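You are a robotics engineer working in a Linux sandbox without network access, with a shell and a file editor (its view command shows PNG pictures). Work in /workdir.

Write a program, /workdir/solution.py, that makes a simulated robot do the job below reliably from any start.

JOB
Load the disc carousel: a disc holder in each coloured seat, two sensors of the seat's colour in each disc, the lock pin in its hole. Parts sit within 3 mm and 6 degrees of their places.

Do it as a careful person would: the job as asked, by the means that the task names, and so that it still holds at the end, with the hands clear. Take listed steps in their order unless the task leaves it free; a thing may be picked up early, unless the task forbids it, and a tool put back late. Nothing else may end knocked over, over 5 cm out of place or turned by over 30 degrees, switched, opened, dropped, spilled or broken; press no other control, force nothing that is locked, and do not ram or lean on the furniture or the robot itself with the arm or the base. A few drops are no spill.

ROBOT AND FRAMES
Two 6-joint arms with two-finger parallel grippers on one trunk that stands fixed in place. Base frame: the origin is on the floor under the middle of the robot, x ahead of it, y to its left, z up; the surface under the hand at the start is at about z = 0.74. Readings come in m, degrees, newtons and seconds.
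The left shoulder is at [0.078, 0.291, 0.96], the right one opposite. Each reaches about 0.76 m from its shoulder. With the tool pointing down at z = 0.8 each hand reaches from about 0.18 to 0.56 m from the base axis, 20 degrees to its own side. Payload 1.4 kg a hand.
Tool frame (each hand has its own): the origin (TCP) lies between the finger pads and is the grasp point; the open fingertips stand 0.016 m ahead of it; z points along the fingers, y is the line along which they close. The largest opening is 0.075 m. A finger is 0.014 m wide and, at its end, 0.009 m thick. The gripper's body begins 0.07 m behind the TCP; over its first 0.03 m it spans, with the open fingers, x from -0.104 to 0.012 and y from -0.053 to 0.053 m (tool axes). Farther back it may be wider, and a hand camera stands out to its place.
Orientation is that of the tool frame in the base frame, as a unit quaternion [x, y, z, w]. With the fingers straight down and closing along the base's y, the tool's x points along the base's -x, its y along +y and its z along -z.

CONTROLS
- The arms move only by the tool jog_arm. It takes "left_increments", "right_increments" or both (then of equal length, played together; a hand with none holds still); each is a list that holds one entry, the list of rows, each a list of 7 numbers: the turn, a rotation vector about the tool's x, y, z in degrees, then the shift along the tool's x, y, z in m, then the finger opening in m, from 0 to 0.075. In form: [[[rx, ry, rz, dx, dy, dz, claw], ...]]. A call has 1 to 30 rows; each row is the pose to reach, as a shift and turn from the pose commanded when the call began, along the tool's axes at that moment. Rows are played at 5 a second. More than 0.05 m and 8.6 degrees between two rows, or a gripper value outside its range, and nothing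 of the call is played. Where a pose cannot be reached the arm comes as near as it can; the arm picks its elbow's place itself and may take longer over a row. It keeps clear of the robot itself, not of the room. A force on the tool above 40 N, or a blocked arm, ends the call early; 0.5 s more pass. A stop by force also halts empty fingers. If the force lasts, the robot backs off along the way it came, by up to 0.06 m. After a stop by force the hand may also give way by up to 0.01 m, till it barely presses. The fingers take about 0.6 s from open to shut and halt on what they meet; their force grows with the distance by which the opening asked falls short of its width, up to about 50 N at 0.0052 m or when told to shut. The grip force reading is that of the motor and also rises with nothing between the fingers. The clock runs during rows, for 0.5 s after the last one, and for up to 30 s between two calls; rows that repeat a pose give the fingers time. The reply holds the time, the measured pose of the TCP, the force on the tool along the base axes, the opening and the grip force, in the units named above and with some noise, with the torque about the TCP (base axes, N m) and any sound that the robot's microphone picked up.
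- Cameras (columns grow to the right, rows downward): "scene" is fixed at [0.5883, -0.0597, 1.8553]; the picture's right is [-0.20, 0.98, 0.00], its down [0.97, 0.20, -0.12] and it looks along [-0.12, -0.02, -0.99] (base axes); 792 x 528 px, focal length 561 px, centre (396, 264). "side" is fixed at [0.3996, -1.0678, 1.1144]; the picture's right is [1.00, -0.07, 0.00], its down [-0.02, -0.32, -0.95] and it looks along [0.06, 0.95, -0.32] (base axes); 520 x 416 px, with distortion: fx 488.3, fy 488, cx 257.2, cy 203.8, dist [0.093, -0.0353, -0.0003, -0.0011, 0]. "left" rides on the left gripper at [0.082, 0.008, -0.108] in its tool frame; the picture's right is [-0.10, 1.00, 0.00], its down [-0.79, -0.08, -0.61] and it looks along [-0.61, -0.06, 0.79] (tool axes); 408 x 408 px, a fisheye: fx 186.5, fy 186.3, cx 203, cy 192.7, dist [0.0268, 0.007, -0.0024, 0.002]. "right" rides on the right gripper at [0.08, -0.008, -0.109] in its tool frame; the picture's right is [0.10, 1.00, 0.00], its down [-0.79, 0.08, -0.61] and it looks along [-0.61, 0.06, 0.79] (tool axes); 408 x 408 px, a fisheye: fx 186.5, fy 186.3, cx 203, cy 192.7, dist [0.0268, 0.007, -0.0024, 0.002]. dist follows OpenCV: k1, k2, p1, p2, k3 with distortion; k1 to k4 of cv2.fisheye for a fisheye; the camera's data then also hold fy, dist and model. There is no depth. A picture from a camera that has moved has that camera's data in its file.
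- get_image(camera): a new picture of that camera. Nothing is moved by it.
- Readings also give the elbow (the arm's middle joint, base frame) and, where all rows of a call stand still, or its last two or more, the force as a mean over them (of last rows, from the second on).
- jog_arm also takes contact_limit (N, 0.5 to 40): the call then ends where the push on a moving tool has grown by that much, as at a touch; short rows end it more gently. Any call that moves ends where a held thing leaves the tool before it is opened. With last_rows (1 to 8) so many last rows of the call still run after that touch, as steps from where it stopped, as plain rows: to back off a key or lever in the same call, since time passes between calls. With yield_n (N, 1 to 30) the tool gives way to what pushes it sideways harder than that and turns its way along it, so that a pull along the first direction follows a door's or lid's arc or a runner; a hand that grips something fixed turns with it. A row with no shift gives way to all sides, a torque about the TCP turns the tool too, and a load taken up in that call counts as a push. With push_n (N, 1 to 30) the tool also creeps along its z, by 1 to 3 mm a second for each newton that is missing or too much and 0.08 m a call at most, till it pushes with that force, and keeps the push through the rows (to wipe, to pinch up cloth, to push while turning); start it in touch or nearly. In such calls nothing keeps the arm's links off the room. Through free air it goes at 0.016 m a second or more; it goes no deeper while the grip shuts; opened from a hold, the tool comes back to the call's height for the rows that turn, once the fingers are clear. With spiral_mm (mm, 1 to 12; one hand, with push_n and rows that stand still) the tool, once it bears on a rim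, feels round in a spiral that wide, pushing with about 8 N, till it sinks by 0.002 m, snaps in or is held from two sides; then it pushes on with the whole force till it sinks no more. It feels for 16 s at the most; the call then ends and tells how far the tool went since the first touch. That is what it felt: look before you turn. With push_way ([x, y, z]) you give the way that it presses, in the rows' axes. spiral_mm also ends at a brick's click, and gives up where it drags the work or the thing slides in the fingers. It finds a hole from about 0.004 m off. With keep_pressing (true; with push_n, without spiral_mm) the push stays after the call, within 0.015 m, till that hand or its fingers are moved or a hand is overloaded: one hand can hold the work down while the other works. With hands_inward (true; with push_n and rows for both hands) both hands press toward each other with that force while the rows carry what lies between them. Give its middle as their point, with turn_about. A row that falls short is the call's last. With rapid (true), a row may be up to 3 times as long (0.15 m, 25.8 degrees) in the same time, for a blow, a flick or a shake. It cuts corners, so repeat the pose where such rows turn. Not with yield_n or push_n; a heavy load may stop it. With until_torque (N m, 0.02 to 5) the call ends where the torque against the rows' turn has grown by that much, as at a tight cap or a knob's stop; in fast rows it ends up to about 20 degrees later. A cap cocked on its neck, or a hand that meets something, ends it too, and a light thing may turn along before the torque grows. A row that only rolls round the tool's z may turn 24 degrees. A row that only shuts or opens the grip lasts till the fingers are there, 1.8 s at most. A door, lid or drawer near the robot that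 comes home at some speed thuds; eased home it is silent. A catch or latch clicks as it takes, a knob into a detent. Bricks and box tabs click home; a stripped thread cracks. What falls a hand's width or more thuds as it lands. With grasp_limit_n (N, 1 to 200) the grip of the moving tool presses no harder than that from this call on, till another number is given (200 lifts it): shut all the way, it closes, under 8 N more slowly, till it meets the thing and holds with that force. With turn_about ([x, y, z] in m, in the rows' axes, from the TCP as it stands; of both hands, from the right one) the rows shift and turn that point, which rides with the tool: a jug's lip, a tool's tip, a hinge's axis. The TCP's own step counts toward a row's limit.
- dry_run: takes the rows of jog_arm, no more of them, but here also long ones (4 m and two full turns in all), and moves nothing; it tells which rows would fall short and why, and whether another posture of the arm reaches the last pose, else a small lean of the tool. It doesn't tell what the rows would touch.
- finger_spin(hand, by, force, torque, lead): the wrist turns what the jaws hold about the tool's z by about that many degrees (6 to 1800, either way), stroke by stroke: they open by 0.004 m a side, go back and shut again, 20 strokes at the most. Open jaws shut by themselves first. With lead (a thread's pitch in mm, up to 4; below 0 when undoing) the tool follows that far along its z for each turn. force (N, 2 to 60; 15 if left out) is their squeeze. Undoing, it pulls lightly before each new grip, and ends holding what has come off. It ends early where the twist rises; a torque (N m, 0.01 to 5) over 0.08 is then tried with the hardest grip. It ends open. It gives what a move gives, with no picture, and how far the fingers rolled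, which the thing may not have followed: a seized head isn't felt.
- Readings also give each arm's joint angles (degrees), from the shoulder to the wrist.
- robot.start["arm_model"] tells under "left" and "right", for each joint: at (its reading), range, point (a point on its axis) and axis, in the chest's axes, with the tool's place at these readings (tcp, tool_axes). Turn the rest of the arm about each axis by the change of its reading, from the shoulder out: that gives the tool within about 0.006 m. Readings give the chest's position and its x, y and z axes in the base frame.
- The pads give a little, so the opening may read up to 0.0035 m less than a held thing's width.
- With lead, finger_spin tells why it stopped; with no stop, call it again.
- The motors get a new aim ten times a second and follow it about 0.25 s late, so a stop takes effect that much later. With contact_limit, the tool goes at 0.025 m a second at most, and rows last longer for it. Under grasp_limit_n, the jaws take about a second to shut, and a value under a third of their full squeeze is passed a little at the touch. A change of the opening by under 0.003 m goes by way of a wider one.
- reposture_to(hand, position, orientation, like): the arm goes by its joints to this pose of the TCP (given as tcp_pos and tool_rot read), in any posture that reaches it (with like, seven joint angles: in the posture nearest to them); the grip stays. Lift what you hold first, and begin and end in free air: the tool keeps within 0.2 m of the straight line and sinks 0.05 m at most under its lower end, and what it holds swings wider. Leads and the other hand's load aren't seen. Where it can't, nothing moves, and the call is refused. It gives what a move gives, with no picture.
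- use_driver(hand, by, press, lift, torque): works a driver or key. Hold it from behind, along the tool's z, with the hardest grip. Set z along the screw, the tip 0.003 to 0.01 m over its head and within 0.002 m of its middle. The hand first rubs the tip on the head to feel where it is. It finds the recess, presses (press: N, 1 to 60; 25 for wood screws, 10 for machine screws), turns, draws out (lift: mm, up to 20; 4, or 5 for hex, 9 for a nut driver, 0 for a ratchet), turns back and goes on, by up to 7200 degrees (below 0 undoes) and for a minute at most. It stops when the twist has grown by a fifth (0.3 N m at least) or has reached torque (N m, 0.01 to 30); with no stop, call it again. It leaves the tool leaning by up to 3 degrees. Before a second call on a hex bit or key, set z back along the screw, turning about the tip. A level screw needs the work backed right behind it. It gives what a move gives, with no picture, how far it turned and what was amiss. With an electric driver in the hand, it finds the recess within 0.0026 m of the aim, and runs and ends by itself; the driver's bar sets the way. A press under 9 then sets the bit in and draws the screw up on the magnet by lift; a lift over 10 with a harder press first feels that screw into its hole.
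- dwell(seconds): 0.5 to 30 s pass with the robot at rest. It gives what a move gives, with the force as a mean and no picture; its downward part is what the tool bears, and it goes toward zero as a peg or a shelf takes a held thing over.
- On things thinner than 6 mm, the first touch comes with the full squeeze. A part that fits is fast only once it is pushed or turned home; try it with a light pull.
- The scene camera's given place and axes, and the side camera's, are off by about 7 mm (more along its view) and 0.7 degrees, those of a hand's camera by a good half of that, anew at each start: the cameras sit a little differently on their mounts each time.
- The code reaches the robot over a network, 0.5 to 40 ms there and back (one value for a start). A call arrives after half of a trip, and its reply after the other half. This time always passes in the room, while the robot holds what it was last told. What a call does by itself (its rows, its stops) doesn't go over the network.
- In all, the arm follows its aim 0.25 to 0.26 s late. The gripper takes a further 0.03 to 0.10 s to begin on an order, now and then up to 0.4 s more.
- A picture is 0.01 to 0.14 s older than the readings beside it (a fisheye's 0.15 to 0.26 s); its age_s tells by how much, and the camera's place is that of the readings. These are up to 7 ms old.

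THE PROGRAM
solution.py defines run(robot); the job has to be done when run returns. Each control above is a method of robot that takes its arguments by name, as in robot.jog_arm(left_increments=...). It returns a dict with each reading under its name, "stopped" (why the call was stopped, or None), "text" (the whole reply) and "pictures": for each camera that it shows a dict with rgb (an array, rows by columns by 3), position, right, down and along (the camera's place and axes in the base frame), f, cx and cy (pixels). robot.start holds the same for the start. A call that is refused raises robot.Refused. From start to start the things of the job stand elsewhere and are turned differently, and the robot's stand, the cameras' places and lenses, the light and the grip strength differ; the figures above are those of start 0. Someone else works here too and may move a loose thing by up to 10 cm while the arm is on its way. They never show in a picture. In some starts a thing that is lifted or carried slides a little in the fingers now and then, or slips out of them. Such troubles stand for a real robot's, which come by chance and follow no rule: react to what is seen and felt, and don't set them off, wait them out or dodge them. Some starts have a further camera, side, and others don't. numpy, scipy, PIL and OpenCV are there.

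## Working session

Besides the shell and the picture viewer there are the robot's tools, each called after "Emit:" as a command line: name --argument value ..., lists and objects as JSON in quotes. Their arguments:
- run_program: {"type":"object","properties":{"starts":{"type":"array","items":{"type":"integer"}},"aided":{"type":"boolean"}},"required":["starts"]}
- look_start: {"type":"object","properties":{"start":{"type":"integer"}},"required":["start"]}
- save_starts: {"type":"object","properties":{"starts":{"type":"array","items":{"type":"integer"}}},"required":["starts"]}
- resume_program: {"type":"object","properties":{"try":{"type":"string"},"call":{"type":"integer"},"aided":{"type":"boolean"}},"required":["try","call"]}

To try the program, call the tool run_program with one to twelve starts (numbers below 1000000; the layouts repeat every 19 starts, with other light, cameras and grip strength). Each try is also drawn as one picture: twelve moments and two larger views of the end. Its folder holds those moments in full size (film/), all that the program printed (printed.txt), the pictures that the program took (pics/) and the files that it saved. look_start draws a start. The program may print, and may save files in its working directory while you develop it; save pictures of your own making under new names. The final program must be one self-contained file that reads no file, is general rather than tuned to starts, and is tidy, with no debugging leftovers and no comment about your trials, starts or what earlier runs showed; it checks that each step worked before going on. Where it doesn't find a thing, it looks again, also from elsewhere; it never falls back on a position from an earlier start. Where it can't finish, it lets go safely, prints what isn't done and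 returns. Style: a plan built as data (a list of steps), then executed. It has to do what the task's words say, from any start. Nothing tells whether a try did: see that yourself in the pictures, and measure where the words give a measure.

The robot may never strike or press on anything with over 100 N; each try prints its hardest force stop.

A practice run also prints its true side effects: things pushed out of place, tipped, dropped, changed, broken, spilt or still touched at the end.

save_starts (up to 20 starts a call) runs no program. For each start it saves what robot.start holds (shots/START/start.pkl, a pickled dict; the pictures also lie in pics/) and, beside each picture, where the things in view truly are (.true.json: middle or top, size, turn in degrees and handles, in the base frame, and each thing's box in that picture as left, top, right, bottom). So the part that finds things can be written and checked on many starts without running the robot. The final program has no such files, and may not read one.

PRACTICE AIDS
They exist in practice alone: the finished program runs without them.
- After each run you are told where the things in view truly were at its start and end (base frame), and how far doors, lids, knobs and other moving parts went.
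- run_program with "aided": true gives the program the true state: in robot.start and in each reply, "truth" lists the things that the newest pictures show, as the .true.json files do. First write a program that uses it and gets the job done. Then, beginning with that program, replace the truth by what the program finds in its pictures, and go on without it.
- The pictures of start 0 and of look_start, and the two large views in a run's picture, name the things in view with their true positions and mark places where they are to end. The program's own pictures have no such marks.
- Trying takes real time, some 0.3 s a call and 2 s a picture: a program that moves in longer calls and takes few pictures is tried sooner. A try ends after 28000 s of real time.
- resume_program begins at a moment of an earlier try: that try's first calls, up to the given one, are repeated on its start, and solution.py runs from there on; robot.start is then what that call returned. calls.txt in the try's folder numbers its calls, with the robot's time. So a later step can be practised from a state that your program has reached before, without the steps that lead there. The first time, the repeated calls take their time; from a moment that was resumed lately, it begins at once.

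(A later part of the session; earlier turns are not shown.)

```bash
cd /workdir; cat dev/wrap.py; cat dev/lib.py; ls runs/023_start15 | head; grep -n -E "TROUBLE|GAVE|TAKE|DOWN|HUNT" runs/023_start15/log.txt | cut -c1-220 | head -80
```

```text
# ---- dev wrap
import pickle, time, traceback, sys
np.set_printoptions(precision=4,suppress=True,linewidth=200)
LOG=[];NOTES=[];TXT=[];JOB=[]
def say(*a): TXT.append(f"{len(LOG)-1:4d} "+' '.join(str(x) for x in a))
def mm(v): return '['+' '.join(f'{x*1000:.1f}' for x in v)+']'
def six(e): return mm(e[:3])+'['+' '.join(f'{x/DEG:.1f}' for x in e[3:])+']'
class Logged:
    def __init__(s,robot): s.r=robot;s.start=robot.start;s.Refused=robot.Refused
    def __getattr__(s,name):
        def call(**kw):
            t=time.time();r=getattr(s.r,name)(**kw);LOG.append((name,kw,r,time.time()-t))
            odd={k:v for k,v in r.items() if v and not k.startswith(('left_','right_','chest','left joints','right joints')) and k not in('text','time_s','truth','pictures')}
            if odd: say('TEXT',odd)
            return r
        return call
def hook(cls,name):
    def deco(f):
        old=getattr(cls,name)
        setattr(cls,name,lambda s,*a,**k:f(old,s,*a,**k))
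    return deco
@hook(Arm,'send')
def _(old,s,commands,**kw):
    q0,c0=s.joints,s.command
    try: return old(s,commands,**kw)
    finally: NOTES.append(('send',len(LOG),s.side,dict(q0=q0,c0=c0,cmds=np.array(commands),q=s.joints,slack=s.slack,tool=s.tool,opening=s.opening,width=s.width)))
@hook(Arm,'look')
def _(old,s,*a,**kw):
    before=s.trim@s.model.camera(s.joints,s.slack);t0=s.tool
    v=old(s,*a,**kw);v.index=len(LOG)
    NOTES.append(('look',len(LOG),s.side,dict(frame=v.frame,located=v.located,fit=tuple(v.fit),q=s.joints,slack=s.slack,width=s.width,mount=s.mount,state=s.model.state,before=before,hidden=np.packbits(v.hidden))))
    say('  look',s.side[0],v.located,v.fit.matched,round(v.fit.share,2),'tip moved',mm(moved(s.tool,PAD[None])[0]-moved(t0,PAD[None])[0]),'q',(s.joints/DEG).round(0).astype(int).tolist())
    return v
@hook(Arm,'settle')
def _(old,s,goal,leeway,point=PAD,over=0.0,**kw):
    def m():
        a,b=s.slopes(goal,point);return a-a[2]*(b[1]/b[1,2]-np.eye(6)[2]) if over else a
    n=len(LOG);m0=m();r=old(s,goal,leeway,point,over,**kw)
    NOTES.append(('settle',len(LOG),s.side,dict(goal=goal,over=over,n=len(LOG)-n,ok=r,miss=m(),point=point)))
    say('  settle',r,len(LOG)-n,mm(m0[:3]),'->',six(m()));return r
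@hook(Arm,'inch')
def _(old,s,steps,**kw):
    q=s.joints;r=old(s,steps,**kw);NOTES.append(('inch',len(LOG),s.side,dict(q0=q,q=s.joints,steps=steps,short=r,breakaway=s.breakaway,dip=bool(kw))));return r
@hook(Arm,'dip')
def _(old,s,drop,point=PAD):
    t=s.tool;old(s,drop,point);say('  dip',mm([drop]),'moved',mm(s.miss(t,point)),'F',LOG[-1][2][s.side+'_contact_force'])
@hook(Search,'missed')
def _(old,s,aim):
    old(s,aim);say('  MISSED',mm(aim),'next',mm(s.aim()))
@hook(Job,'sight')
def _(old,s,arm,holder=None):
    try: return old(s,arm,holder)
    finally: NOTES.append(('sight',len(LOG),arm.side,dict(colour=arm.held.colour,held=arm.held.frame,tool=arm.tool,holder=holder.frame if holder else None)))
@hook(Arm,'press')
def _(old,s,drop,shake=0.0):
    t=s.tool;p=s.held.frame[:3,3];old(s,drop,shake);say('  press',mm([drop,shake]),'moved',mm(s.miss(t,p)),'F',LOG[-1][2][s.side+'_contact_force'])
@hook(Arm,'line')
def _(old,s,goal,*a,**kw):
    r=old(s,goal,*a,**kw);say('  line z',mm(goal[2:3,3]),'miss',mm(s.miss(goal)),'F',r[s.side+'_contact_force']);return r
@hook(Arm,'grip')
def _(old,s,*a,**kw):
    r=old(s,*a,**kw);say('  grip',mm([s.opening,s.width]),r[s.side+'_gripper_force']);return r
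@hook(Job,'refit')
def _(old,s,view,part,*a,**kw):
    f0=part.frame;r=old(s,view,part,*a,**kw)
    NOTES.append(('refit',getattr(view,'index',0),part.colour,dict(before=f0,frame=part.frame,fit=tuple(r))))
    say('    refit',part.colour,f'{r.matched}/{r.seen}',six(steps_of(inverse(f0)@part.frame)),'at',mm(part.frame[:3,3]),round(yaw_of(part.frame)/DEG,1));return r
def pd(p): return f"{p.colour[:3]}{'' if p.upright else '_'}{mm(p.head)}{round(yaw_of(p.frame@inverse(resting(p.kind,p.upright)))/DEG)}/{p.match:.2f}"
@hook(Job,'take')
def _(old,s,leg):
    part,grasp=leg.part,leg.grasp;NOTES.append(('take',len(LOG),leg.arm.side,dict(colour=part.colour,frame=part.frame,grasp=grasp.frame,width=grasp.width,skew=leg.skew.turn,last=leg.last,carousel=leg.arm.model.carousel,parts=[(p.colour,p.frame) for p in s.loose],fitted={k:(p.colour,p.frame) for k,p in s.fitted.items()})))
    say(' TAKE',leg.arm.side,pd(part),'tilt',round(np.arcsin(-(part.frame@grasp.frame)[2,0])/DEG),'w',mm([grasp.width]),'pad',mm(moved(grasp.frame,PAD[None])[0]),'skew',(steps_of(leg.skew.turn)[4:]/DEG).round(),'cost',round(leg.cost,1),'last',leg.last);old(s,leg)
    say('  held off',six(steps_of(grasp.frame@leg.arm.held.frame)))
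@hook(Job,'insert')
def _(old,s,arm,goal,depth,holder):
    NOTES.append(('put',len(LOG),arm.side,dict(goal=holder.frame@goal if holder else goal,depth=depth,held=arm.held.frame)));say(' PUT',mm((holder.frame@goal if holder else goal)[:3,3]));return old(s,arm,goal,depth,holder)
@hook(Job,'set_down')
def _(old,s,leg,place):
    NOTES.append(('put',len(LOG),leg.arm.side,dict(goal=place,depth=0,held=leg.arm.held.frame)));say(' DOWN',pd(Part(leg.part.colour,place)),'tilt',round(np.arcsin(-(place@leg.grasp.frame)[2,0])/DEG));return old(s,leg,place)
@hook(Job,'sits')
def _(old,s,view,p,place):
    ok=old(s,view,p,place);NOTES.append(('sits',len(LOG),'',dict(frame=p.frame,place=place,ok=ok,colour=p.colour)))
    say('  sits' if ok else '  NOT SITS',p.colour,'off',six(steps_of(inverse(place)@nearest_twin(p.kind,p.frame,place))));return ok
@hook(Job,'attempt')
def _(old,s,action,*a):
    def act(*a):
        try: action(*a)
        except (Trouble,s.robot.Refused) as t: say('TROUBLE',t);raise
    return old(s,act,*a)
@hook(Job,'hunt')
def _(old,s,place,colours):
    n=len(s.loose);i=len(LOG);old(s,place,colours);say(' HUNT',mm(place),colours,'found',[pd(p) for p in s.loose[n:]])
    NOTES.append(('hunt',len(LOG),'',dict(first=i,place=place,colours=colours,parts=[(p.colour,p.frame) for p in s.loose[:n]],fitted={k:(p.colour,p.frame) for k,p in s.fitted.items()},found=[(p.colour,p.frame) for p in s.loose[n:]])))
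@hook(Job,'fit')
def _(old,s,step):
    if step.name in s.fitted: return
    JOB[:]=[s];say('STEP',step.name,'loose',[(p.colour[:3],round(float(p.match),2)) for p in s.loose] if step is STEPS[0] else len(s.loose));old(s,step)
    if step.name not in s.fitted: say('GAVE UP',[pd(p) for p in s.loose])
_run=run
def run(robot):
    LOG.append(('start',{},robot.start,0));t=time.time()
    try: _run(Logged(robot))
    except Exception: print(traceback.format_exc(limit=-4))
    finally:
        for l in LOG[1:]:
            for p in l[2].get('pictures',{}).values(): p['rgb']=cv2.imencode('.png',p['rgb'])[1]
        pickle.dump((LOG,NOTES),open('log.pkl','wb'));open('log.txt','w').write('\n'.join(TXT)+'\n')
        print('real',round(time.time()-t),'in calls',round(sum(l[3] for l in LOG)),'calls',len(LOG))
import glob,pickle,json,time,sys
for f in sorted(glob.glob('/workdir/src/p[0-9]*.py')): exec(compile(open(f).read(),f,'exec'))
np.set_printoptions(precision=4,suppress=True,linewidth=200)
def sv(n,im): cv2.imwrite('/workdir/tmp/'+n,np.ascontiguousarray(im[...,::-1]) if im.ndim==3 else im)
def truth(s):
    names={}
    for c in ('scene','side','left','right'):
        for t in json.load(open(f'/workdir/shots/{s}/pics/000_{c}.true.json'))['things']: names[(t['name'],tuple(t['centre']))]=t
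    return [tpart(t) for t in names.values()]
def tpart(t):
    n=t['name'];col='black' if 'disc' in n else 'orange' if 'pin' in n else n.split('-')[0]
    F=standing(*t['centre'][:2],t['centre'][2]-t['size'][2]/2,t['yaw']*DEG)
    return Part(col,F)
def big(view,s=3): return cv2.resize(view.lens['rgb'],None,fx=s,fy=s,interpolation=cv2.INTER_CUBIC)
def dots(im,uv,s=3,col=(255,0,255)):
    for u in (uv+.5)*s-.5:
        if np.abs(u).max()<5000: cv2.circle(im,(int(round(u[0]*16)),int(round(u[1]*16))),12,col,-1,cv2.LINE_AA,4)
    return im
def drawpart(im,view,p,s=3,col=(255,0,255),seated=False):
    e=part_edges(p.colour,(inverse(p.frame)@view.frame)[:3,3],seated)
    return dots(im,view.project(moved(p.frame,e[:,0])),s,col)
def loadrun(run):
    if not run.startswith('runs'): run=glob.glob('/workdir/runs/'+run.replace('_','_start'))[0]
    LOG,NOTES=pickle.load(open(run+'/log.pkl','rb'))
    V={}
    for k,i,sd,d in NOTES:
        if k=='look':
            pic=dict(LOG[i-1][2]['pictures'][sd]);pic['rgb']=cv2.imdecode(pic['rgb'],1)
            v=View(pic,d['frame']);v.hidden=np.unpackbits(d['hidden']).reshape(v.hidden.shape);v.note=d;v.side=sd;v.refits=[];v.truth=LOG[i-1][2].get('truth');V[i-1]=v
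        if k=='refit' and i-1 in V: V[i-1].refits.append((sd,d))
    return LOG,NOTES,V
def crop(v,s=4,half=60,rings=True,centre=None):
    im=big(v,s);raw=im.copy()
    if rings: dots(im,v.project(seat_edges(v.frame[:3,3])[:,0]),s,(0,255,255))
    for col,d in v.refits: drawpart(im,v,Part(col,d['frame']),s)
    for c in cv2.findContours(cv2.resize(v.hidden,None,fx=s,fy=s,interpolation=cv2.INTER_NEAREST),cv2.RETR_LIST,cv2.CHAIN_APPROX_NONE)[0]: cv2.polylines(im,[c],True,(0,255,0),1)
    c=v.pixels(moved(inverse(v.note['mount']),np.array([[0,0,0.025]])))[0] if centre is None else np.array(centre)
    x,y=(np.clip(c,half,408-half)*s).astype(int)
    return [a[y-half*s:y+half*s,x-half*s:x+half*s] for a in (raw,im)]
calls.txt
film
film.png
log.pkl
log.txt
pics
printed.txt
solution.py
14:  58  TAKE right bla[-67.6 166.4 10.8]-49/0.76 tilt 0 w [58.0] pad [0.0 0.0 16.0] skew [0. 0.] cost 1.9 last True
45:  91  TAKE left bla[19.4 387.2 10.8]-11/0.88 tilt 0 w [58.0] pad [0.0 0.0 16.0] skew [0. 0.] cost 1.9 last True
76: 123  TAKE left bla[50.5 220.5 10.8]-14/0.88 tilt 0 w [58.0] pad [0.0 0.0 16.0] skew [0. 0.] cost 1.9 last True
107: 153  TAKE left bla[189.0 281.3 10.8]117/0.92 tilt -8 w [58.0] pad [0.0 0.0 20.0] skew [0. 0.] cost 3.4 last True
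138: 197  TAKE right bla[149.0 78.8 10.8]-126/0.83 tilt 16 w [58.0] pad [0.0 0.0 20.0] skew [0. 0.] cost 5.0 last True
185: 236  TAKE right gre[112.5 -287.6 29.0]112/0.94 tilt 0 w [10.6] pad [0.0 0.0 26.0] skew [0. 0.] cost 0.1 last True
222: 272  TAKE right gre[-132.2 -124.0 29.0]52/0.84 tilt -8 w [10.6] pad [0.0 0.0 26.0] skew [0. 0.] cost 1.4 last True
259: 305  TAKE right blu[157.1 -356.0 29.0]58/0.90 tilt 16 w [10.6] pad [0.0 0.0 26.0] skew [0. 0.] cost 0.8 last True
296: 338  TAKE right blu[65.3 -132.3 29.0]85/0.91 tilt -8 w [10.6] pad [0.0 -7.0 33.0] skew [-12.   0.] cost 13.8 last True
307: 357 TROUBLE the hand doesn't get down to the part
308: 357  TAKE right blu[64.5 -133.0 29.0]85/0.83 tilt 8 w [10.6] pad [0.0 -7.0 26.0] skew [-24.   0.] cost 15.8 last True
319: 375 TROUBLE the hand doesn't get down to the part
320: 375  TAKE right blu[64.0 -132.7 29.0]84/0.94 tilt 8 w [10.6] pad [0.0 -7.0 26.0] skew [-24.   0.] cost 18.0 last True
331: 393 TROUBLE the hand doesn't get down to the part
332: 393  TAKE right blu[63.9 -132.8 29.0]84/0.91 tilt 8 w [10.6] pad [0.0 -7.0 26.0] skew [-24.   0.] cost 19.6 last True
343: 411 TROUBLE the hand doesn't get down to the part
344: 411  TAKE right blu[63.6 -132.6 29.0]84/0.94 tilt 0 w [10.6] pad [0.0 -7.0 26.0] skew [-24. -16.] cost 21.7 last True
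355: 429 TROUBLE the hand doesn't get down to the part
356: 429 GAVE UP ['ora[120.4 -116.6 33.8]0/0.97', 'pur[77.7 -335.9 29.0]12/0.91', 'blu[64.2 -129.1 29.1]84/0.86', 'pur[223.8 -234.8 29.0]98/0.90', 'red[-61.8 -136.0 29.0]60/0.94', 'yel[141.0 -398.6 29.0]51/0.89', 'yel[-1
358: 429  TAKE right pur[77.7 -335.9 29.0]12/0.91 tilt 0 w [10.6] pad [0.0 0.0 26.0] skew [0. 0.] cost 0.1 last True
395: 469  TAKE right pur[223.8 -234.8 29.0]98/0.90 tilt 22 w [10.6] pad [0.0 0.0 26.0] skew [0. 0.] cost 1.9 last True
432: 507  TAKE right red[-154.3 -260.4 29.0]68/0.94 tilt -24 w [10.6] pad [0.0 0.0 26.0] skew [0. 0.] cost 1.7 last True
468: 542  TAKE right red[-61.8 -136.0 29.0]60/0.94 tilt -16 w [25.1] pad [0.0 0.0 32.0] skew [0. 0.] cost 6.1 last False
484: 557  DOWN red[-120.0 210.0 29.0]135/0.00 tilt -16
498: 572  TAKE right red[-118.9 212.0 29.0]135/0.00 tilt 0 w [25.1] pad [0.0 0.0 32.0] skew [0. 0.] cost 1.0 last True
532: 606  TAKE right yel[141.0 -398.6 29.0]51/0.89 tilt 16 w [10.6] pad [0.0 0.0 26.0] skew [0. 0.] cost 0.8 last True
567: 641  TAKE right yel[-149.6 43.1 29.0]64/0.85 tilt 37 w [10.6] pad [0.0 7.0 33.0] skew [0. 0.] cost 9.8 last True
639: 683 GAVE UP ['ora[120.4 -116.6 33.8]0/0.97', 'blu[64.2 -129.1 29.1]84/0.86']
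677: 691 GAVE UP ['ora[120.4 -116.6 33.8]0/0.97', 'blu[64.2 -129.1 29.1]84/0.86']
679: 691  TAKE right ora[120.4 -116.6 33.8]0/0.97 tilt 0 w [22.2] pad [0.0 0.0 37.0] skew [0. 0.] cost 0.9 last True
752: 732  TAKE right blu[64.5 -130.4 29.0]84/0.75 tilt -16 w [10.6] pad [0.0 -7.0 26.0] skew [  0. -16.] cost 25.8 last True
763: 758 TROUBLE the hand doesn't get down to the part
764: 758  TAKE right blu[64.4 -130.1 29.0]85/0.75 tilt -16 w [10.6] pad [0.0 -7.0 26.0] skew [  0. -16.] cost 30.2 last True
775: 784 TROUBLE the hand doesn't get down to the part
776: 784  TAKE right blu[64.5 -130.2 29.0]85/0.75 tilt -16 w [10.6] pad [0.0 -7.0 26.0] skew [  0. -16.] cost 31.7 last True
787: 810 TROUBLE the hand doesn't get down to the part
788: 810  TAKE right blu[64.6 -130.1 29.0]85/0.75 tilt -16 w [10.6] pad [0.0 -7.0 26.0] skew [  0. -16.] cost 34.1 last True
799: 836 TROUBLE the hand doesn't get down to the part
800: 836 GAVE UP ['blu[64.5 -130.1 29.0]84/0.75']
```

```bash
cd /workdir; sed -n 296,356p runs/023_start15/log.txt | cut -c1-200; sed -n 752,776p runs/023_start15/log.txt | cut -c1-200; cat dev/v.py; cat dev/hull.py
```

```text
 338  TAKE right blu[65.3 -132.3 29.0]85/0.91 tilt -8 w [10.6] pad [0.0 -7.0 33.0] skew [-12.   0.] cost 13.8 last True
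 342   look r True 118 0.98 tip moved [0.5 -1.0 -0.2] q [0, 51, 68, 68, 76, 7]
 342     refit blue 51/58 [-0.0 0.0 -0.0][0.0 0.0 0.0] at [64.7 -132.9 -0.0] 84.6
 343   line z [64.7] miss [0.8 0.4 -0.6] F [1.2, 1.7, 1.1]
 345   look r True 108 0.98 tip moved [-0.7 1.0 -0.1] q [0, 53, 71, 63, 76, 7]
 345     refit blue 47/48 [-0.3 0.3 -0.0][0.0 0.0 0.2] at [64.4 -133.1 -0.0] 84.8
 346   settle True 1 [0.5 1.6 -0.7] -> [0.4 0.8 -0.8][-0.1 0.0 0.1]
 347   line z [42.7] miss [3.7 0.6 16.6] F [-2.1, -0.1, 8.3]
 355   settle False 8 [3.7 0.6 16.6] -> [3.1 0.6 16.3][1.5 -0.7 0.1]
 357   look r True 101 0.99 tip moved [-0.6 -0.1 1.2] q [0, 54, 72, 62, 75, 6]
 357     refit blue 46/48 [0.2 -0.1 0.0][0.0 0.0 0.4] at [64.5 -133.0 -0.0] 85.1
 357 TROUBLE the hand doesn't get down to the part
 357  TAKE right blu[64.5 -133.0 29.0]85/0.83 tilt 8 w [10.6] pad [0.0 -7.0 26.0] skew [-24.   0.] cost 15.8 last True
 361   look r True 97 1.01 tip moved [-0.1 0.5 -0.2] q [-4, 37, 96, 39, 65, 7]
 361     refit blue 58/58 [-0.0 0.0 -0.0][0.0 0.0 -0.0] at [64.7 -133.2 -0.0] 85.5
 362   line z [57.0] miss [0.6 0.6 1.8] F [3.4, 0.5, 2.5]
 364   look r True 81 0.99 tip moved [-0.0 -0.1 0.1] q [-5, 40, 98, 35, 65, 7]
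 364     refit blue 47/51 [-0.4 0.2 -0.0][0.0 0.0 -0.4] at [64.5 -133.5 -0.0] 85.1
 364   settle True 0 [0.7 0.9 2.0] -> [0.7 0.9 2.0][0.1 0.1 0.4]
 365   line z [35.0] miss [0.3 1.8 22.2] F [-2.1, -2.4, 11.4]
 373   settle False 8 [0.3 1.8 22.2] -> [0.9 1.5 22.6][2.2 3.7 -0.5]
 375   look r True 82 1.0 tip moved [0.3 -0.4 0.5] q [-5, 43, 93, 40, 63, 7]
 375     refit blue 50/48 [0.7 0.5 -0.0][0.0 0.0 -1.1] at [64.0 -132.7 -0.0] 84.0
 375 TROUBLE the hand doesn't get down to the part
 375  TAKE right blu[64.0 -132.7 29.0]84/0.94 tilt 8 w [10.6] pad [0.0 -7.0 26.0] skew [-24.   0.] cost 18.0 last True
 379   look r True 95 1.0 tip moved [-0.3 0.4 -0.0] q [-4, 36, 97, 38, 66, 8]
 379     refit blue 54/55 [-0.0 -0.0 0.0][0.0 0.0 0.1] at [64.2 -132.6 0.0] 84.5
 380   line z [57.0] miss [0.2 -0.1 2.0] F [-2.6, 0.2, 3.1]
 382   look r True 76 1.0 tip moved [0.1 -0.1 0.0] q [-5, 39, 99, 34, 65, 8]
 382     refit blue 49/52 [-0.4 0.2 -0.0][0.0 0.0 0.6] at [64.0 -132.9 -0.0] 85.1
 382   settle True 0 [0.5 -0.0 2.0] -> [0.5 -0.0 2.0][-0.0 -0.2 -0.4]
 383   line z [35.0] miss [0.1 1.4 21.9] F [-6.2, -3.0, 13.7]
 391   settle False 8 [0.1 1.4 21.9] -> [0.4 1.4 23.3][1.4 1.3 -0.1]
 393   look r True 81 0.99 tip moved [0.4 -1.2 0.1] q [-5, 41, 96, 36, 64, 7]
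 393     refit blue 52/52 [0.1 0.1 0.0][0.0 0.0 -0.6] at [63.9 -132.8 -0.0] 84.4
 393 TROUBLE the hand doesn't get down to the part
 393  TAKE right blu[63.9 -132.8 29.0]84/0.91 tilt 8 w [10.6] pad [0.0 -7.0 26.0] skew [-24.   0.] cost 19.6 last True
 397   look r True 94 1.0 tip moved [-0.3 0.6 0.1] q [-4, 36, 97, 38, 65, 8]
 397     refit blue 58/58 [0.0 0.0 -0.0][0.0 0.0 0.0] at [64.2 -132.7 -0.0] 85.1
 398   line z [57.0] miss [1.0 -0.0 1.6] F [1.4, -0.7, 3.5]
 400   look r True 79 0.98 tip moved [-0.1 -0.2 0.2] q [-4, 39, 98, 34, 65, 7]
 400     refit blue 51/51 [-0.3 0.3 -0.0][0.0 0.0 -0.6] at [63.8 -133.0 -0.0] 84.5
 400   settle True 0 [1.2 0.1 1.8] -> [1.2 0.1 1.8][-0.1 0.1 0.6]
 401   line z [35.0] miss [0.9 0.7 21.9] F [-2.3, -3.2, 11.9]
 409   settle False 8 [0.9 0.7 21.9] -> [1.2 0.0 22.7][1.9 3.3 -0.7]
 411   look r True 81 1.0 tip moved [0.0 0.1 0.3] q [-5, 42, 94, 38, 64, 8]
 411     refit blue 49/49 [0.3 0.3 -0.0][0.0 0.0 -0.2] at [63.6 -132.6 -0.0] 84.3
 411 TROUBLE the hand doesn't get down to the part
 411  TAKE right blu[63.6 -132.6 29.0]84/0.94 tilt 0 w [10.6] pad [0.0 -7.0 26.0] skew [-24. -16.] cost 21.7 last True
 415   look r True 96 1.03 tip moved [-0.6 1.5 -0.1] q [-5, 37, 96, 40, 66, 21]
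 415     refit blue 43/49 [-0.0 -0.0 0.0][0.0 0.0 0.0] at [63.5 -132.3 0.0] 84.2
 416   line z [57.1] miss [0.2 0.9 1.4] F [-5.4, 1.5, 3.5]
 418   look r True 69 0.99 tip moved [0.2 -0.1 0.3] q [-6, 40, 97, 35, 65, 21]
 418     refit blue 45/45 [-0.2 0.2 -0.0][0.0 0.0 -0.2] at [63.3 -132.5 -0.0] 84.0
 418   settle True 0 [0.7 1.0 1.7] -> [0.7 1.0 1.7][0.5 -0.1 -0.1]
 419   line z [35.1] miss [0.6 3.0 22.0] F [-6.2, -0.7, 12.1]
 427   settle False 8 [0.6 3.0 22.0] -> [2.4 4.9 22.8][2.4 3.7 0.1]
 429   look r True 72 1.0 tip moved [0.2 -0.5 0.6] q [-6, 44, 92, 41, 64, 21]
 429     refit blue 39/39 [3.4 -0.5 0.1][0.0 0.0 0.2] at [64.2 -129.1 0.1] 84.2
 429 TROUBLE the hand doesn't get down to the part
 429 GAVE UP ['ora[120.4 -116.6 33.8]0/0.97', 'pur[77.7 -335.9 29.0]12/0.91', 'blu[64.2 -129.1 29.1]84/0.86', 'pur[223.8 -234.8 29.0]98/0.90', 'red[-61.8 -136.0 29.0]60/0.94', 'yel[141.0 -398.6 29.0]5
 732  TAKE right blu[64.5 -130.4 29.0]84/0.75 tilt -16 w [10.6] pad [0.0 -7.0 26.0] skew [  0. -16.] cost 25.8 last True
 736   look r True 120 0.98 tip moved [-0.2 0.2 -0.5] q [1, 60, 56, 80, 83, 26]
 736     refit blue 44/45 [0.2 -0.2 0.0][0.0 0.0 1.6] at [64.8 -130.3 0.0] 85.4
 737   line z [57.6] miss [1.7 -0.4 5.7] F [-1.1, -1.5, 5.0]
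 739   look r True 98 0.99 tip moved [-0.0 -0.5 0.3] q [1, 62, 57, 77, 83, 24]
 739     refit blue 37/41 [0.1 0.2 -0.0][0.0 0.0 -0.8] at [64.6 -130.1 -0.0] 84.6
 747   settle False 8 [1.9 -0.9 6.0] -> [2.1 -0.9 6.1][0.0 0.3 0.2]
 748   line z [35.6] miss [2.8 -0.1 25.6] F [8.9, -2.0, 12.6]
 756   settle False 8 [2.7 -0.1 25.6] -> [2.2 -0.5 27.6][0.6 2.2 -0.0]
 758   look r True 105 1.01 tip moved [-0.1 -0.3 0.3] q [1, 66, 50, 82, 82, 24]
 758     refit blue 37/44 [0.0 0.2 -0.0][0.0 0.0 0.1] at [64.4 -130.1 -0.0] 84.7
 758 TROUBLE the hand doesn't get down to the part
 758  TAKE right blu[64.4 -130.1 29.0]85/0.75 tilt -16 w [10.6] pad [0.0 -7.0 26.0] skew [  0. -16.] cost 30.2 last True
 762   look r True 122 1.02 tip moved [0.0 0.2 0.1] q [1, 60, 55, 81, 83, 25]
 762     refit blue 41/41 [0.0 -0.3 0.0][0.0 0.0 -0.7] at [64.7 -130.1 0.0] 84.1
 763   line z [57.6] miss [0.8 0.2 6.1] F [2.0, -0.5, 4.7]
 765   look r True 102 0.98 tip moved [0.0 0.5 0.5] q [1, 62, 57, 77, 82, 25]
 765     refit blue 37/43 [-0.2 0.2 -0.0][0.0 0.0 0.5] at [64.5 -130.3 -0.0] 84.6
 773   settle False 8 [1.1 0.8 6.6] -> [1.3 0.7 6.5][0.5 -0.1 -0.1]
 774   line z [35.6] miss [2.4 1.0 26.7] F [6.6, -1.9, 11.6]
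 782   settle False 8 [2.4 1.0 26.7] -> [1.5 1.0 28.7][0.4 2.1 0.0]
 784   look r True 106 1.01 tip moved [0.0 -0.3 -0.1] q [1, 65, 51, 82, 82, 25]
 784     refit blue 42/43 [0.1 -0.0 -0.0][0.0 0.0 -0.0] at [64.5 -130.2 -0.0] 84.6
 784 TROUBLE the hand doesn't get down to the part
 784  TAKE right blu[64.5 -130.2 29.0]85/0.75 tilt -16 w [10.6] pad [0.0 -7.0 26.0] skew [  0. -16.] cost 31.7 last True
from lib import *
# v.py RUN scale half idx...
LOG,NOTES,V=loadrun(sys.argv[1]);s,half=int(sys.argv[2]),int(sys.argv[3])
ims=[]
for i in map(int,sys.argv[4:]):
    a,b=crop(V[i],s,half);b=b.copy();cv2.putText(b,str(i),(3,14),0,0.5,(255,255,0),1);ims.append(b)
n=min(len(ims),max(1,1600//(2*half*s)));ims+=[ims[0]*0]*(-len(ims)%n)
sv('a.png',np.vstack([np.hstack(ims[i:i+n]) for i in range(0,len(ims),n)]))
from lib import *
def hull(op,far=92/75,th=0.28):
    z=np.arange(17,-58,-2.)*MM;d=0.017-z
    x=0.0065+(-0.0062-d*far-0.0065)[:,None]*np.linspace(0,1,12)
    f=np.concatenate([np.stack(np.broadcast_arrays(x,y,z[:,None]),-1) for y in (op/2,op/2+(0.0024+th*d)[:,None])],1)
    return np.vstack([f.reshape(-1,3),f.reshape(-1,3)*(1,-1,1)])
for run in sys.argv[1:]:
    L,N=pickle.load(open(glob.glob('/workdir/runs/'+run.replace('_','_start'))[0]+'/log.pkl','rb'));tk=None
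    for k,i,s,d in N:
        if k=='take' and 'fitted' in d: tk=d;obs=STATION+[Part(c,f).obstacle for c,f in d['parts'] if not np.allclose(f,d['frame'])]+[Part(c,f).obstacle for c,f in d['fitted'].values()]
        if k=='send' and tk:
            T=d['tool'];w=max(d['width'],0)
            if T[2,3]>0.13: continue
            P=moved(T,hull(w));g=least_gaps(P[None],obs)[0];g0=least_gaps(moved(T,finger_points(w,np.arange(17,-50,-2.)*MM,10).reshape(-1,3))[None],obs)[0]
            if g<float(__import__("os").environ.get("G",0.0005)):
                gs=least_gaps(P[:,None],obs);p=hull(w)[gs.argmin()]
                print(run,i,tk['colour'][:3],'hull',round(g*1000,1),'mesh',round(g0*1000,1),'at',(p*1000).round(),'w',round(w*1000),'F',L[i-1][2].get(s+'_contact_force'))
```

```bash
cd /workdir; for s in 16 18 23 12 17; do echo == $s; grep -n -E "TROUBLE|GAVE|HUNT|TEXT" -B0 runs/023_start$s/log.txt | cut -c1-200 | head -50; done
```

```text
== 16
142: 186 TEXT {'left hand out of reach, approached as far as the arm can': "row 28 (row 28: the arm would meet the robot's body; short by 0.015 m and 0.0 degrees)"}
--
149: 194 TEXT {'left hand out of reach, approached as far as the arm can': "row 3 (row 3: the arm would meet the robot's body; short by 0.004 m and 0.0 degrees)"}
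--
151: 201 TEXT {'left hand out of reach, approached as far as the arm can': "row 1 (row 1: the arm would meet the robot's body; short by 0.003 m and 0.0 degrees)"}
152: 202 TEXT {'left hand out of reach, approached as far as the arm can': "row 1 (row 1: the arm would meet the robot's body; short by 0.013 m and 1.0 degrees)"}
--
154: 203 TEXT {'left hand out of reach, approached as far as the arm can': "row 1 (row 1: the arm would meet the robot's body; short by 0.007 m and 0.0 degrees)"}
--
157: 204 TROUBLE the hand doesn't get down to the part
--
159: 207 TEXT {'right hand out of reach, approached as far as the arm can': "row 29 (row 29: the arm would meet the robot's body; short by 0.019 m and 0.0 degrees)"}
160: 208 TEXT {'right hand out of reach, approached as far as the arm can': "row 1 (row 1: the arm would meet the robot's body; short by 0.019 m and 0.0 degrees)"}
--
163: 211 TROUBLE the part stands otherwise than planned
--
165: 214 TEXT {'left hand out of reach, approached as far as the arm can': "row 26 (row 26: the arm would meet the robot's body; short by 0.012 m and 0.0 degrees)"}
--
176: 239 TROUBLE the hand doesn't get down to the part
--
178: 242 TEXT {'right hand out of reach, approached as far as the arm can': "row 29 (row 29: the arm would meet the robot's body; short by 0.019 m and 0.0 degrees)"}
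179: 243 TEXT {'right hand out of reach, approached as far as the arm can': "row 1 (row 1: the arm would meet the robot's body; short by 0.02 m and 0.0 degrees)"}
--
182: 247 TEXT {'right hand out of reach, approached as far as the arm can': "row 1 (row 1: the arm would meet the robot's body; short by 0.004 m and 0.0 degrees)"}
--
184: 248 TEXT {'right hand out of reach, approached as far as the arm can': 'row 3 (row 3: joint 4 at its end (1 is at the shoulder); short by 0.022 m and 0.0 degrees)'}
--
187: 250 TEXT {'right hand out of reach, approached as far as the arm can': 'row 1 (row 1: joint 4 at its end (1 is at the shoulder); short by 0.019 m and 1.0 degrees)'}
--
189: 258 TEXT {'right hand out of reach, approached as far as the arm can': "row 25 (row 25: the arm would meet the robot's body; short by 0.007 m and 0.0 degrees)"}
190: 259 TEXT {'right hand out of reach, approached as far as the arm can': "row 1 (row 1: the arm would meet the robot's body; short by 0.004 m and 0.0 degrees)"}
--
192: 262 TEXT {'right hand out of reach, approached as far as the arm can': 'row 2 (row 2: joint 4 at its end (1 is at the shoulder); short by 0.021 m and 1.0 degrees)'}
193: 263 TEXT {'right hand out of reach, approached as far as the arm can': 'row 1 (row 1: joint 4 at its end (1 is at the shoulder); short by 0.007 m and 2.0 degrees)'}
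--
197: 269 TROUBLE the hand doesn't get down to the part
--
201: 273 TROUBLE the part stands otherwise than planned
--
203: 274 TEXT {'right hand out of reach, approached as far as the arm can': "row 11 (row 11: the arm would meet the robot's body; short by 0.006 m and 0.0 degrees)"}
--
206: 277 TROUBLE the part stands otherwise than planned
--
208: 280 TEXT {'left hand out of reach, approached as far as the arm can': "row 26 (row 26: the arm would meet the robot's body; short by 0.015 m and 0.0 degrees)"}
--
219: 305 TROUBLE the hand doesn't get down to the part
220: 306 TEXT {'left hand out of reach, approached as far as the arm can': "row 1 (row 1: the arm would meet the robot's body; short by 0.007 m and 0.0 degrees)"}
--
222: 308 TEXT {'right hand out of reach, approached as far as the arm can': 'row 22 (row 22: the arm would meet the other arm; short by 0.029 m and 4.0 degrees)'}
223: 309 TEXT {'right hand out of reach, approached as far as the arm can': 'row 1 (row 1: the arm would meet the other arm; short by 0.02 m and 0.0 degrees)'}
== 18
48:  94 TROUBLE the part isn't where it was
--
52: 109  HUNT [-73.2 202.1 43.9] ['black'] found ['bla[-34.6 167.9 10.8]156/0.74']
--
209: 277 TROUBLE the part doesn't sit in its place
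--
213: 289  HUNT [25.6 -91.2 109.0] ['black'] found ['bla[28.9 -87.2 39.3]151/0.84']
214: 289 GAVE UP ['ora[148.4 -117.8 33.8]0/0.96', 'yel[8.1 -530.0 29.0]45/0.87', 'red[-97.5 -144.0 29.0]153/0.94', 'red[-156.8 -376.6 29.0]97/0.90', 'blu[143.0 -357.5 29.0]140/0.83', 'pur[136.9 -283.3
--
225: 293 GAVE UP ['ora[148.4 -117.8 33.8]0/0.96', 'yel[8.1 -530.0 29.0]45/0.87', 'red[-97.5 -144.0 29.0]153/0.94', 'red[-156.8 -376.6 29.0]97/0.90', 'blu[143.0 -357.5 29.0]140/0.83', 'pur[136.9 -283.3
--
236: 297 GAVE UP ['ora[148.4 -117.8 33.8]0/0.96', 'yel[8.1 -530.0 29.0]45/0.87', 'red[-97.5 -144.0 29.0]153/0.94', 'red[-156.8 -376.6 29.0]97/0.90', 'blu[143.0 -357.5 29.0]140/0.83', 'pur[136.9 -283.3
--
310: 360 GAVE UP ['ora[148.4 -117.8 33.8]0/0.96', 'yel[8.1 -530.0 29.0]45/0.87', 'red[-97.5 -143.4 29.0]154/0.84', 'red[-156.6 -376.1 29.0]98/0.94', 'blu[143.7 -354.1 29.0]141/0.94', 'pur[137.7 -283.1
--
312: 360 GAVE UP ['ora[148.4 -117.8 33.8]0/0.96', 'yel[8.1 -530.0 29.0]45/0.87', 'red[-97.5 -143.4 29.0]154/0.84', 'red[-156.6 -376.1 29.0]98/0.94', 'blu[143.7 -354.1 29.0]141/0.94', 'pur[137.7 -283.1
--
354: 393 TROUBLE the part stands otherwise than planned
--
366: 412 TROUBLE the hand doesn't get down to the part
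--
378: 432 TROUBLE the hand doesn't get down to the part
--
584: 625 GAVE UP ['ora[148.4 -117.8 33.8]0/0.96', 'blu[142.6 -356.0 29.0]140/0.96', 'blu[63.3 -149.6 29.0]67/0.89', 'bla[28.9 -87.2 39.3]151/0.84']
--
586: 625 GAVE UP ['ora[148.4 -117.8 33.8]0/0.96', 'blu[142.6 -356.0 29.0]140/0.96', 'blu[63.3 -149.6 29.0]67/0.89', 'bla[28.9 -87.2 39.3]151/0.84']
--
588: 625 GAVE UP ['ora[148.4 -117.8 33.8]0/0.96', 'blu[142.6 -356.0 29.0]140/0.96', 'blu[63.3 -149.6 29.0]67/0.89', 'bla[28.9 -87.2 39.3]151/0.84']
--
620: 633 GAVE UP ['ora[148.4 -117.8 33.8]0/0.96', 'blu[142.6 -356.0 29.0]140/0.96', 'blu[63.3 -149.6 29.0]67/0.89', 'bla[28.9 -87.2 39.3]151/0.84']
--
622: 633 GAVE UP ['ora[148.4 -117.8 33.8]0/0.96', 'blu[142.6 -356.0 29.0]140/0.96', 'blu[63.3 -149.6 29.0]67/0.89', 'bla[28.9 -87.2 39.3]151/0.84']
--
624: 633 GAVE UP ['ora[148.4 -117.8 33.8]0/0.96', 'blu[142.6 -356.0 29.0]140/0.96', 'blu[63.3 -149.6 29.0]67/0.89', 'bla[28.9 -87.2 39.3]151/0.84']
--
693: 676 GAVE UP ['blu[142.6 -356.0 29.0]140/0.96', 'blu[62.2 -150.0 29.0]67/0.93', 'bla[28.9 -87.2 39.3]151/0.84']
--
695: 676 GAVE UP ['blu[142.6 -356.0 29.0]140/0.96', 'blu[62.2 -150.0 29.0]67/0.93', 'bla[28.9 -87.2 39.3]151/0.84']
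--
697: 676 GAVE UP ['blu[142.6 -356.0 29.0]140/0.96', 'blu[62.2 -150.0 29.0]67/0.93', 'bla[28.9 -87.2 39.3]151/0.84']
== 23
16:  71  HUNT [-120.0 0.0 0.0] ['yellow'] found []
--
20:  83  HUNT [140.0 0.0 0.0] ['yellow'] found ['yel[238.3 -125.9 29.0]4/0.56']
--
519: 563 TROUBLE the hand doesn't get down to the part
--
556: 599 GAVE UP ['ora[156.6 -99.6 33.8]0/0.97', 'yel[238.3 -125.9 29.0]4/0.56']
--
594: 607 GAVE UP ['ora[156.6 -99.6 33.8]0/0.97', 'yel[238.3 -125.9 29.0]4/0.56']
--
632: 615 GAVE UP ['ora[156.6 -99.6 33.8]0/0.97', 'yel[238.3 -125.9 29.0]4/0.56']
--
708: 657 GAVE UP ['yel[238.3 -125.9 29.0]4/0.56']
== 12
177: 241 TROUBLE the hand doesn't get down to the part
== 17
47:  95 TROUBLE the part isn't where it was
--
554: 576 TROUBLE the hand doesn't get down to the part
--
566: 602 TROUBLE the hand doesn't get down to the part
--
670: 699 TROUBLE the part doesn't go in
```

```bash
cd /workdir; export OMP_NUM_THREADS=1 OPENBLAS_NUM_THREADS=1; rm -f tmp/a.png; python3 dev/v.py 023_15 3 130 345 357 375 758; cat dev/t8.py
```

```text
from t2 import *
s=int(sys.argv[1]);xy=np.array(list(map(float,sys.argv[2:4])));C,arms,room,P=layout(s)
p=min(P,key=lambda p:np.linalg.norm(p.frame[:2,3]-xy));others=[q for q in P if q is not p and (q.kind is not DISC_KIND)]+(FULL[:5] if p.kind is not DISC_KIND else [])
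print(p.colour,p.frame[:2,3],yaw_of(p.frame)/DEG,'rim',PLATE.gap(p.solid).min(),[(q.colour,q.frame[:2,3].round(3)) for q in others if p.distance(q)<0.08])
R=[]
for arm in arms:
  for sk in SKEWS if p.kind is SENSOR_KIND else SKEWS[:1]:
    gs=[skewed(g,sk) for g in GRASPS[p.kind,True]];gs=[g for g in gs if np.isfinite(g.cost)]
    tools=p.frame@np.array([g.frame for g in gs]);j,m=arm.reach(tools)
    for g,t,mm_,jj in zip(gs,tools,m,j):
      if mm_>-2*DEG:
        op=g.width+SPARE;hand=hand_points(op,arm.mount);obs=STATION+[q.obstacle for q in others]
        gap=room.clearance(arm,t[None],op,others)[0]
        R.append((gap,arm.side,round(g.width*1000),'tilt',round(np.arcsin(-t[2,0])/DEG),'head',round(np.arctan2(-t[1,0],-t[0,0])/DEG),(steps_of(sk.turn)[4:]/DEG).round(),(moved(g.frame,PAD[None])[0]*1000).round(),'margin',round(mm_/DEG),(jj/DEG).round(),'pts/rim/trunk',np.round([least_gaps(moved(t[None],hand),obs)[0]*1000,finger_gaps(t[None],op,obs)[0]*1000,1000*least_gaps(moved(arm.chain.forward(jj[None]),hand),[TRUNK])[0]],1)))
for r in sorted(R,key=lambda r:-r[0])[:7]: print(round(r[0]*1000,1),*r[1:])
```

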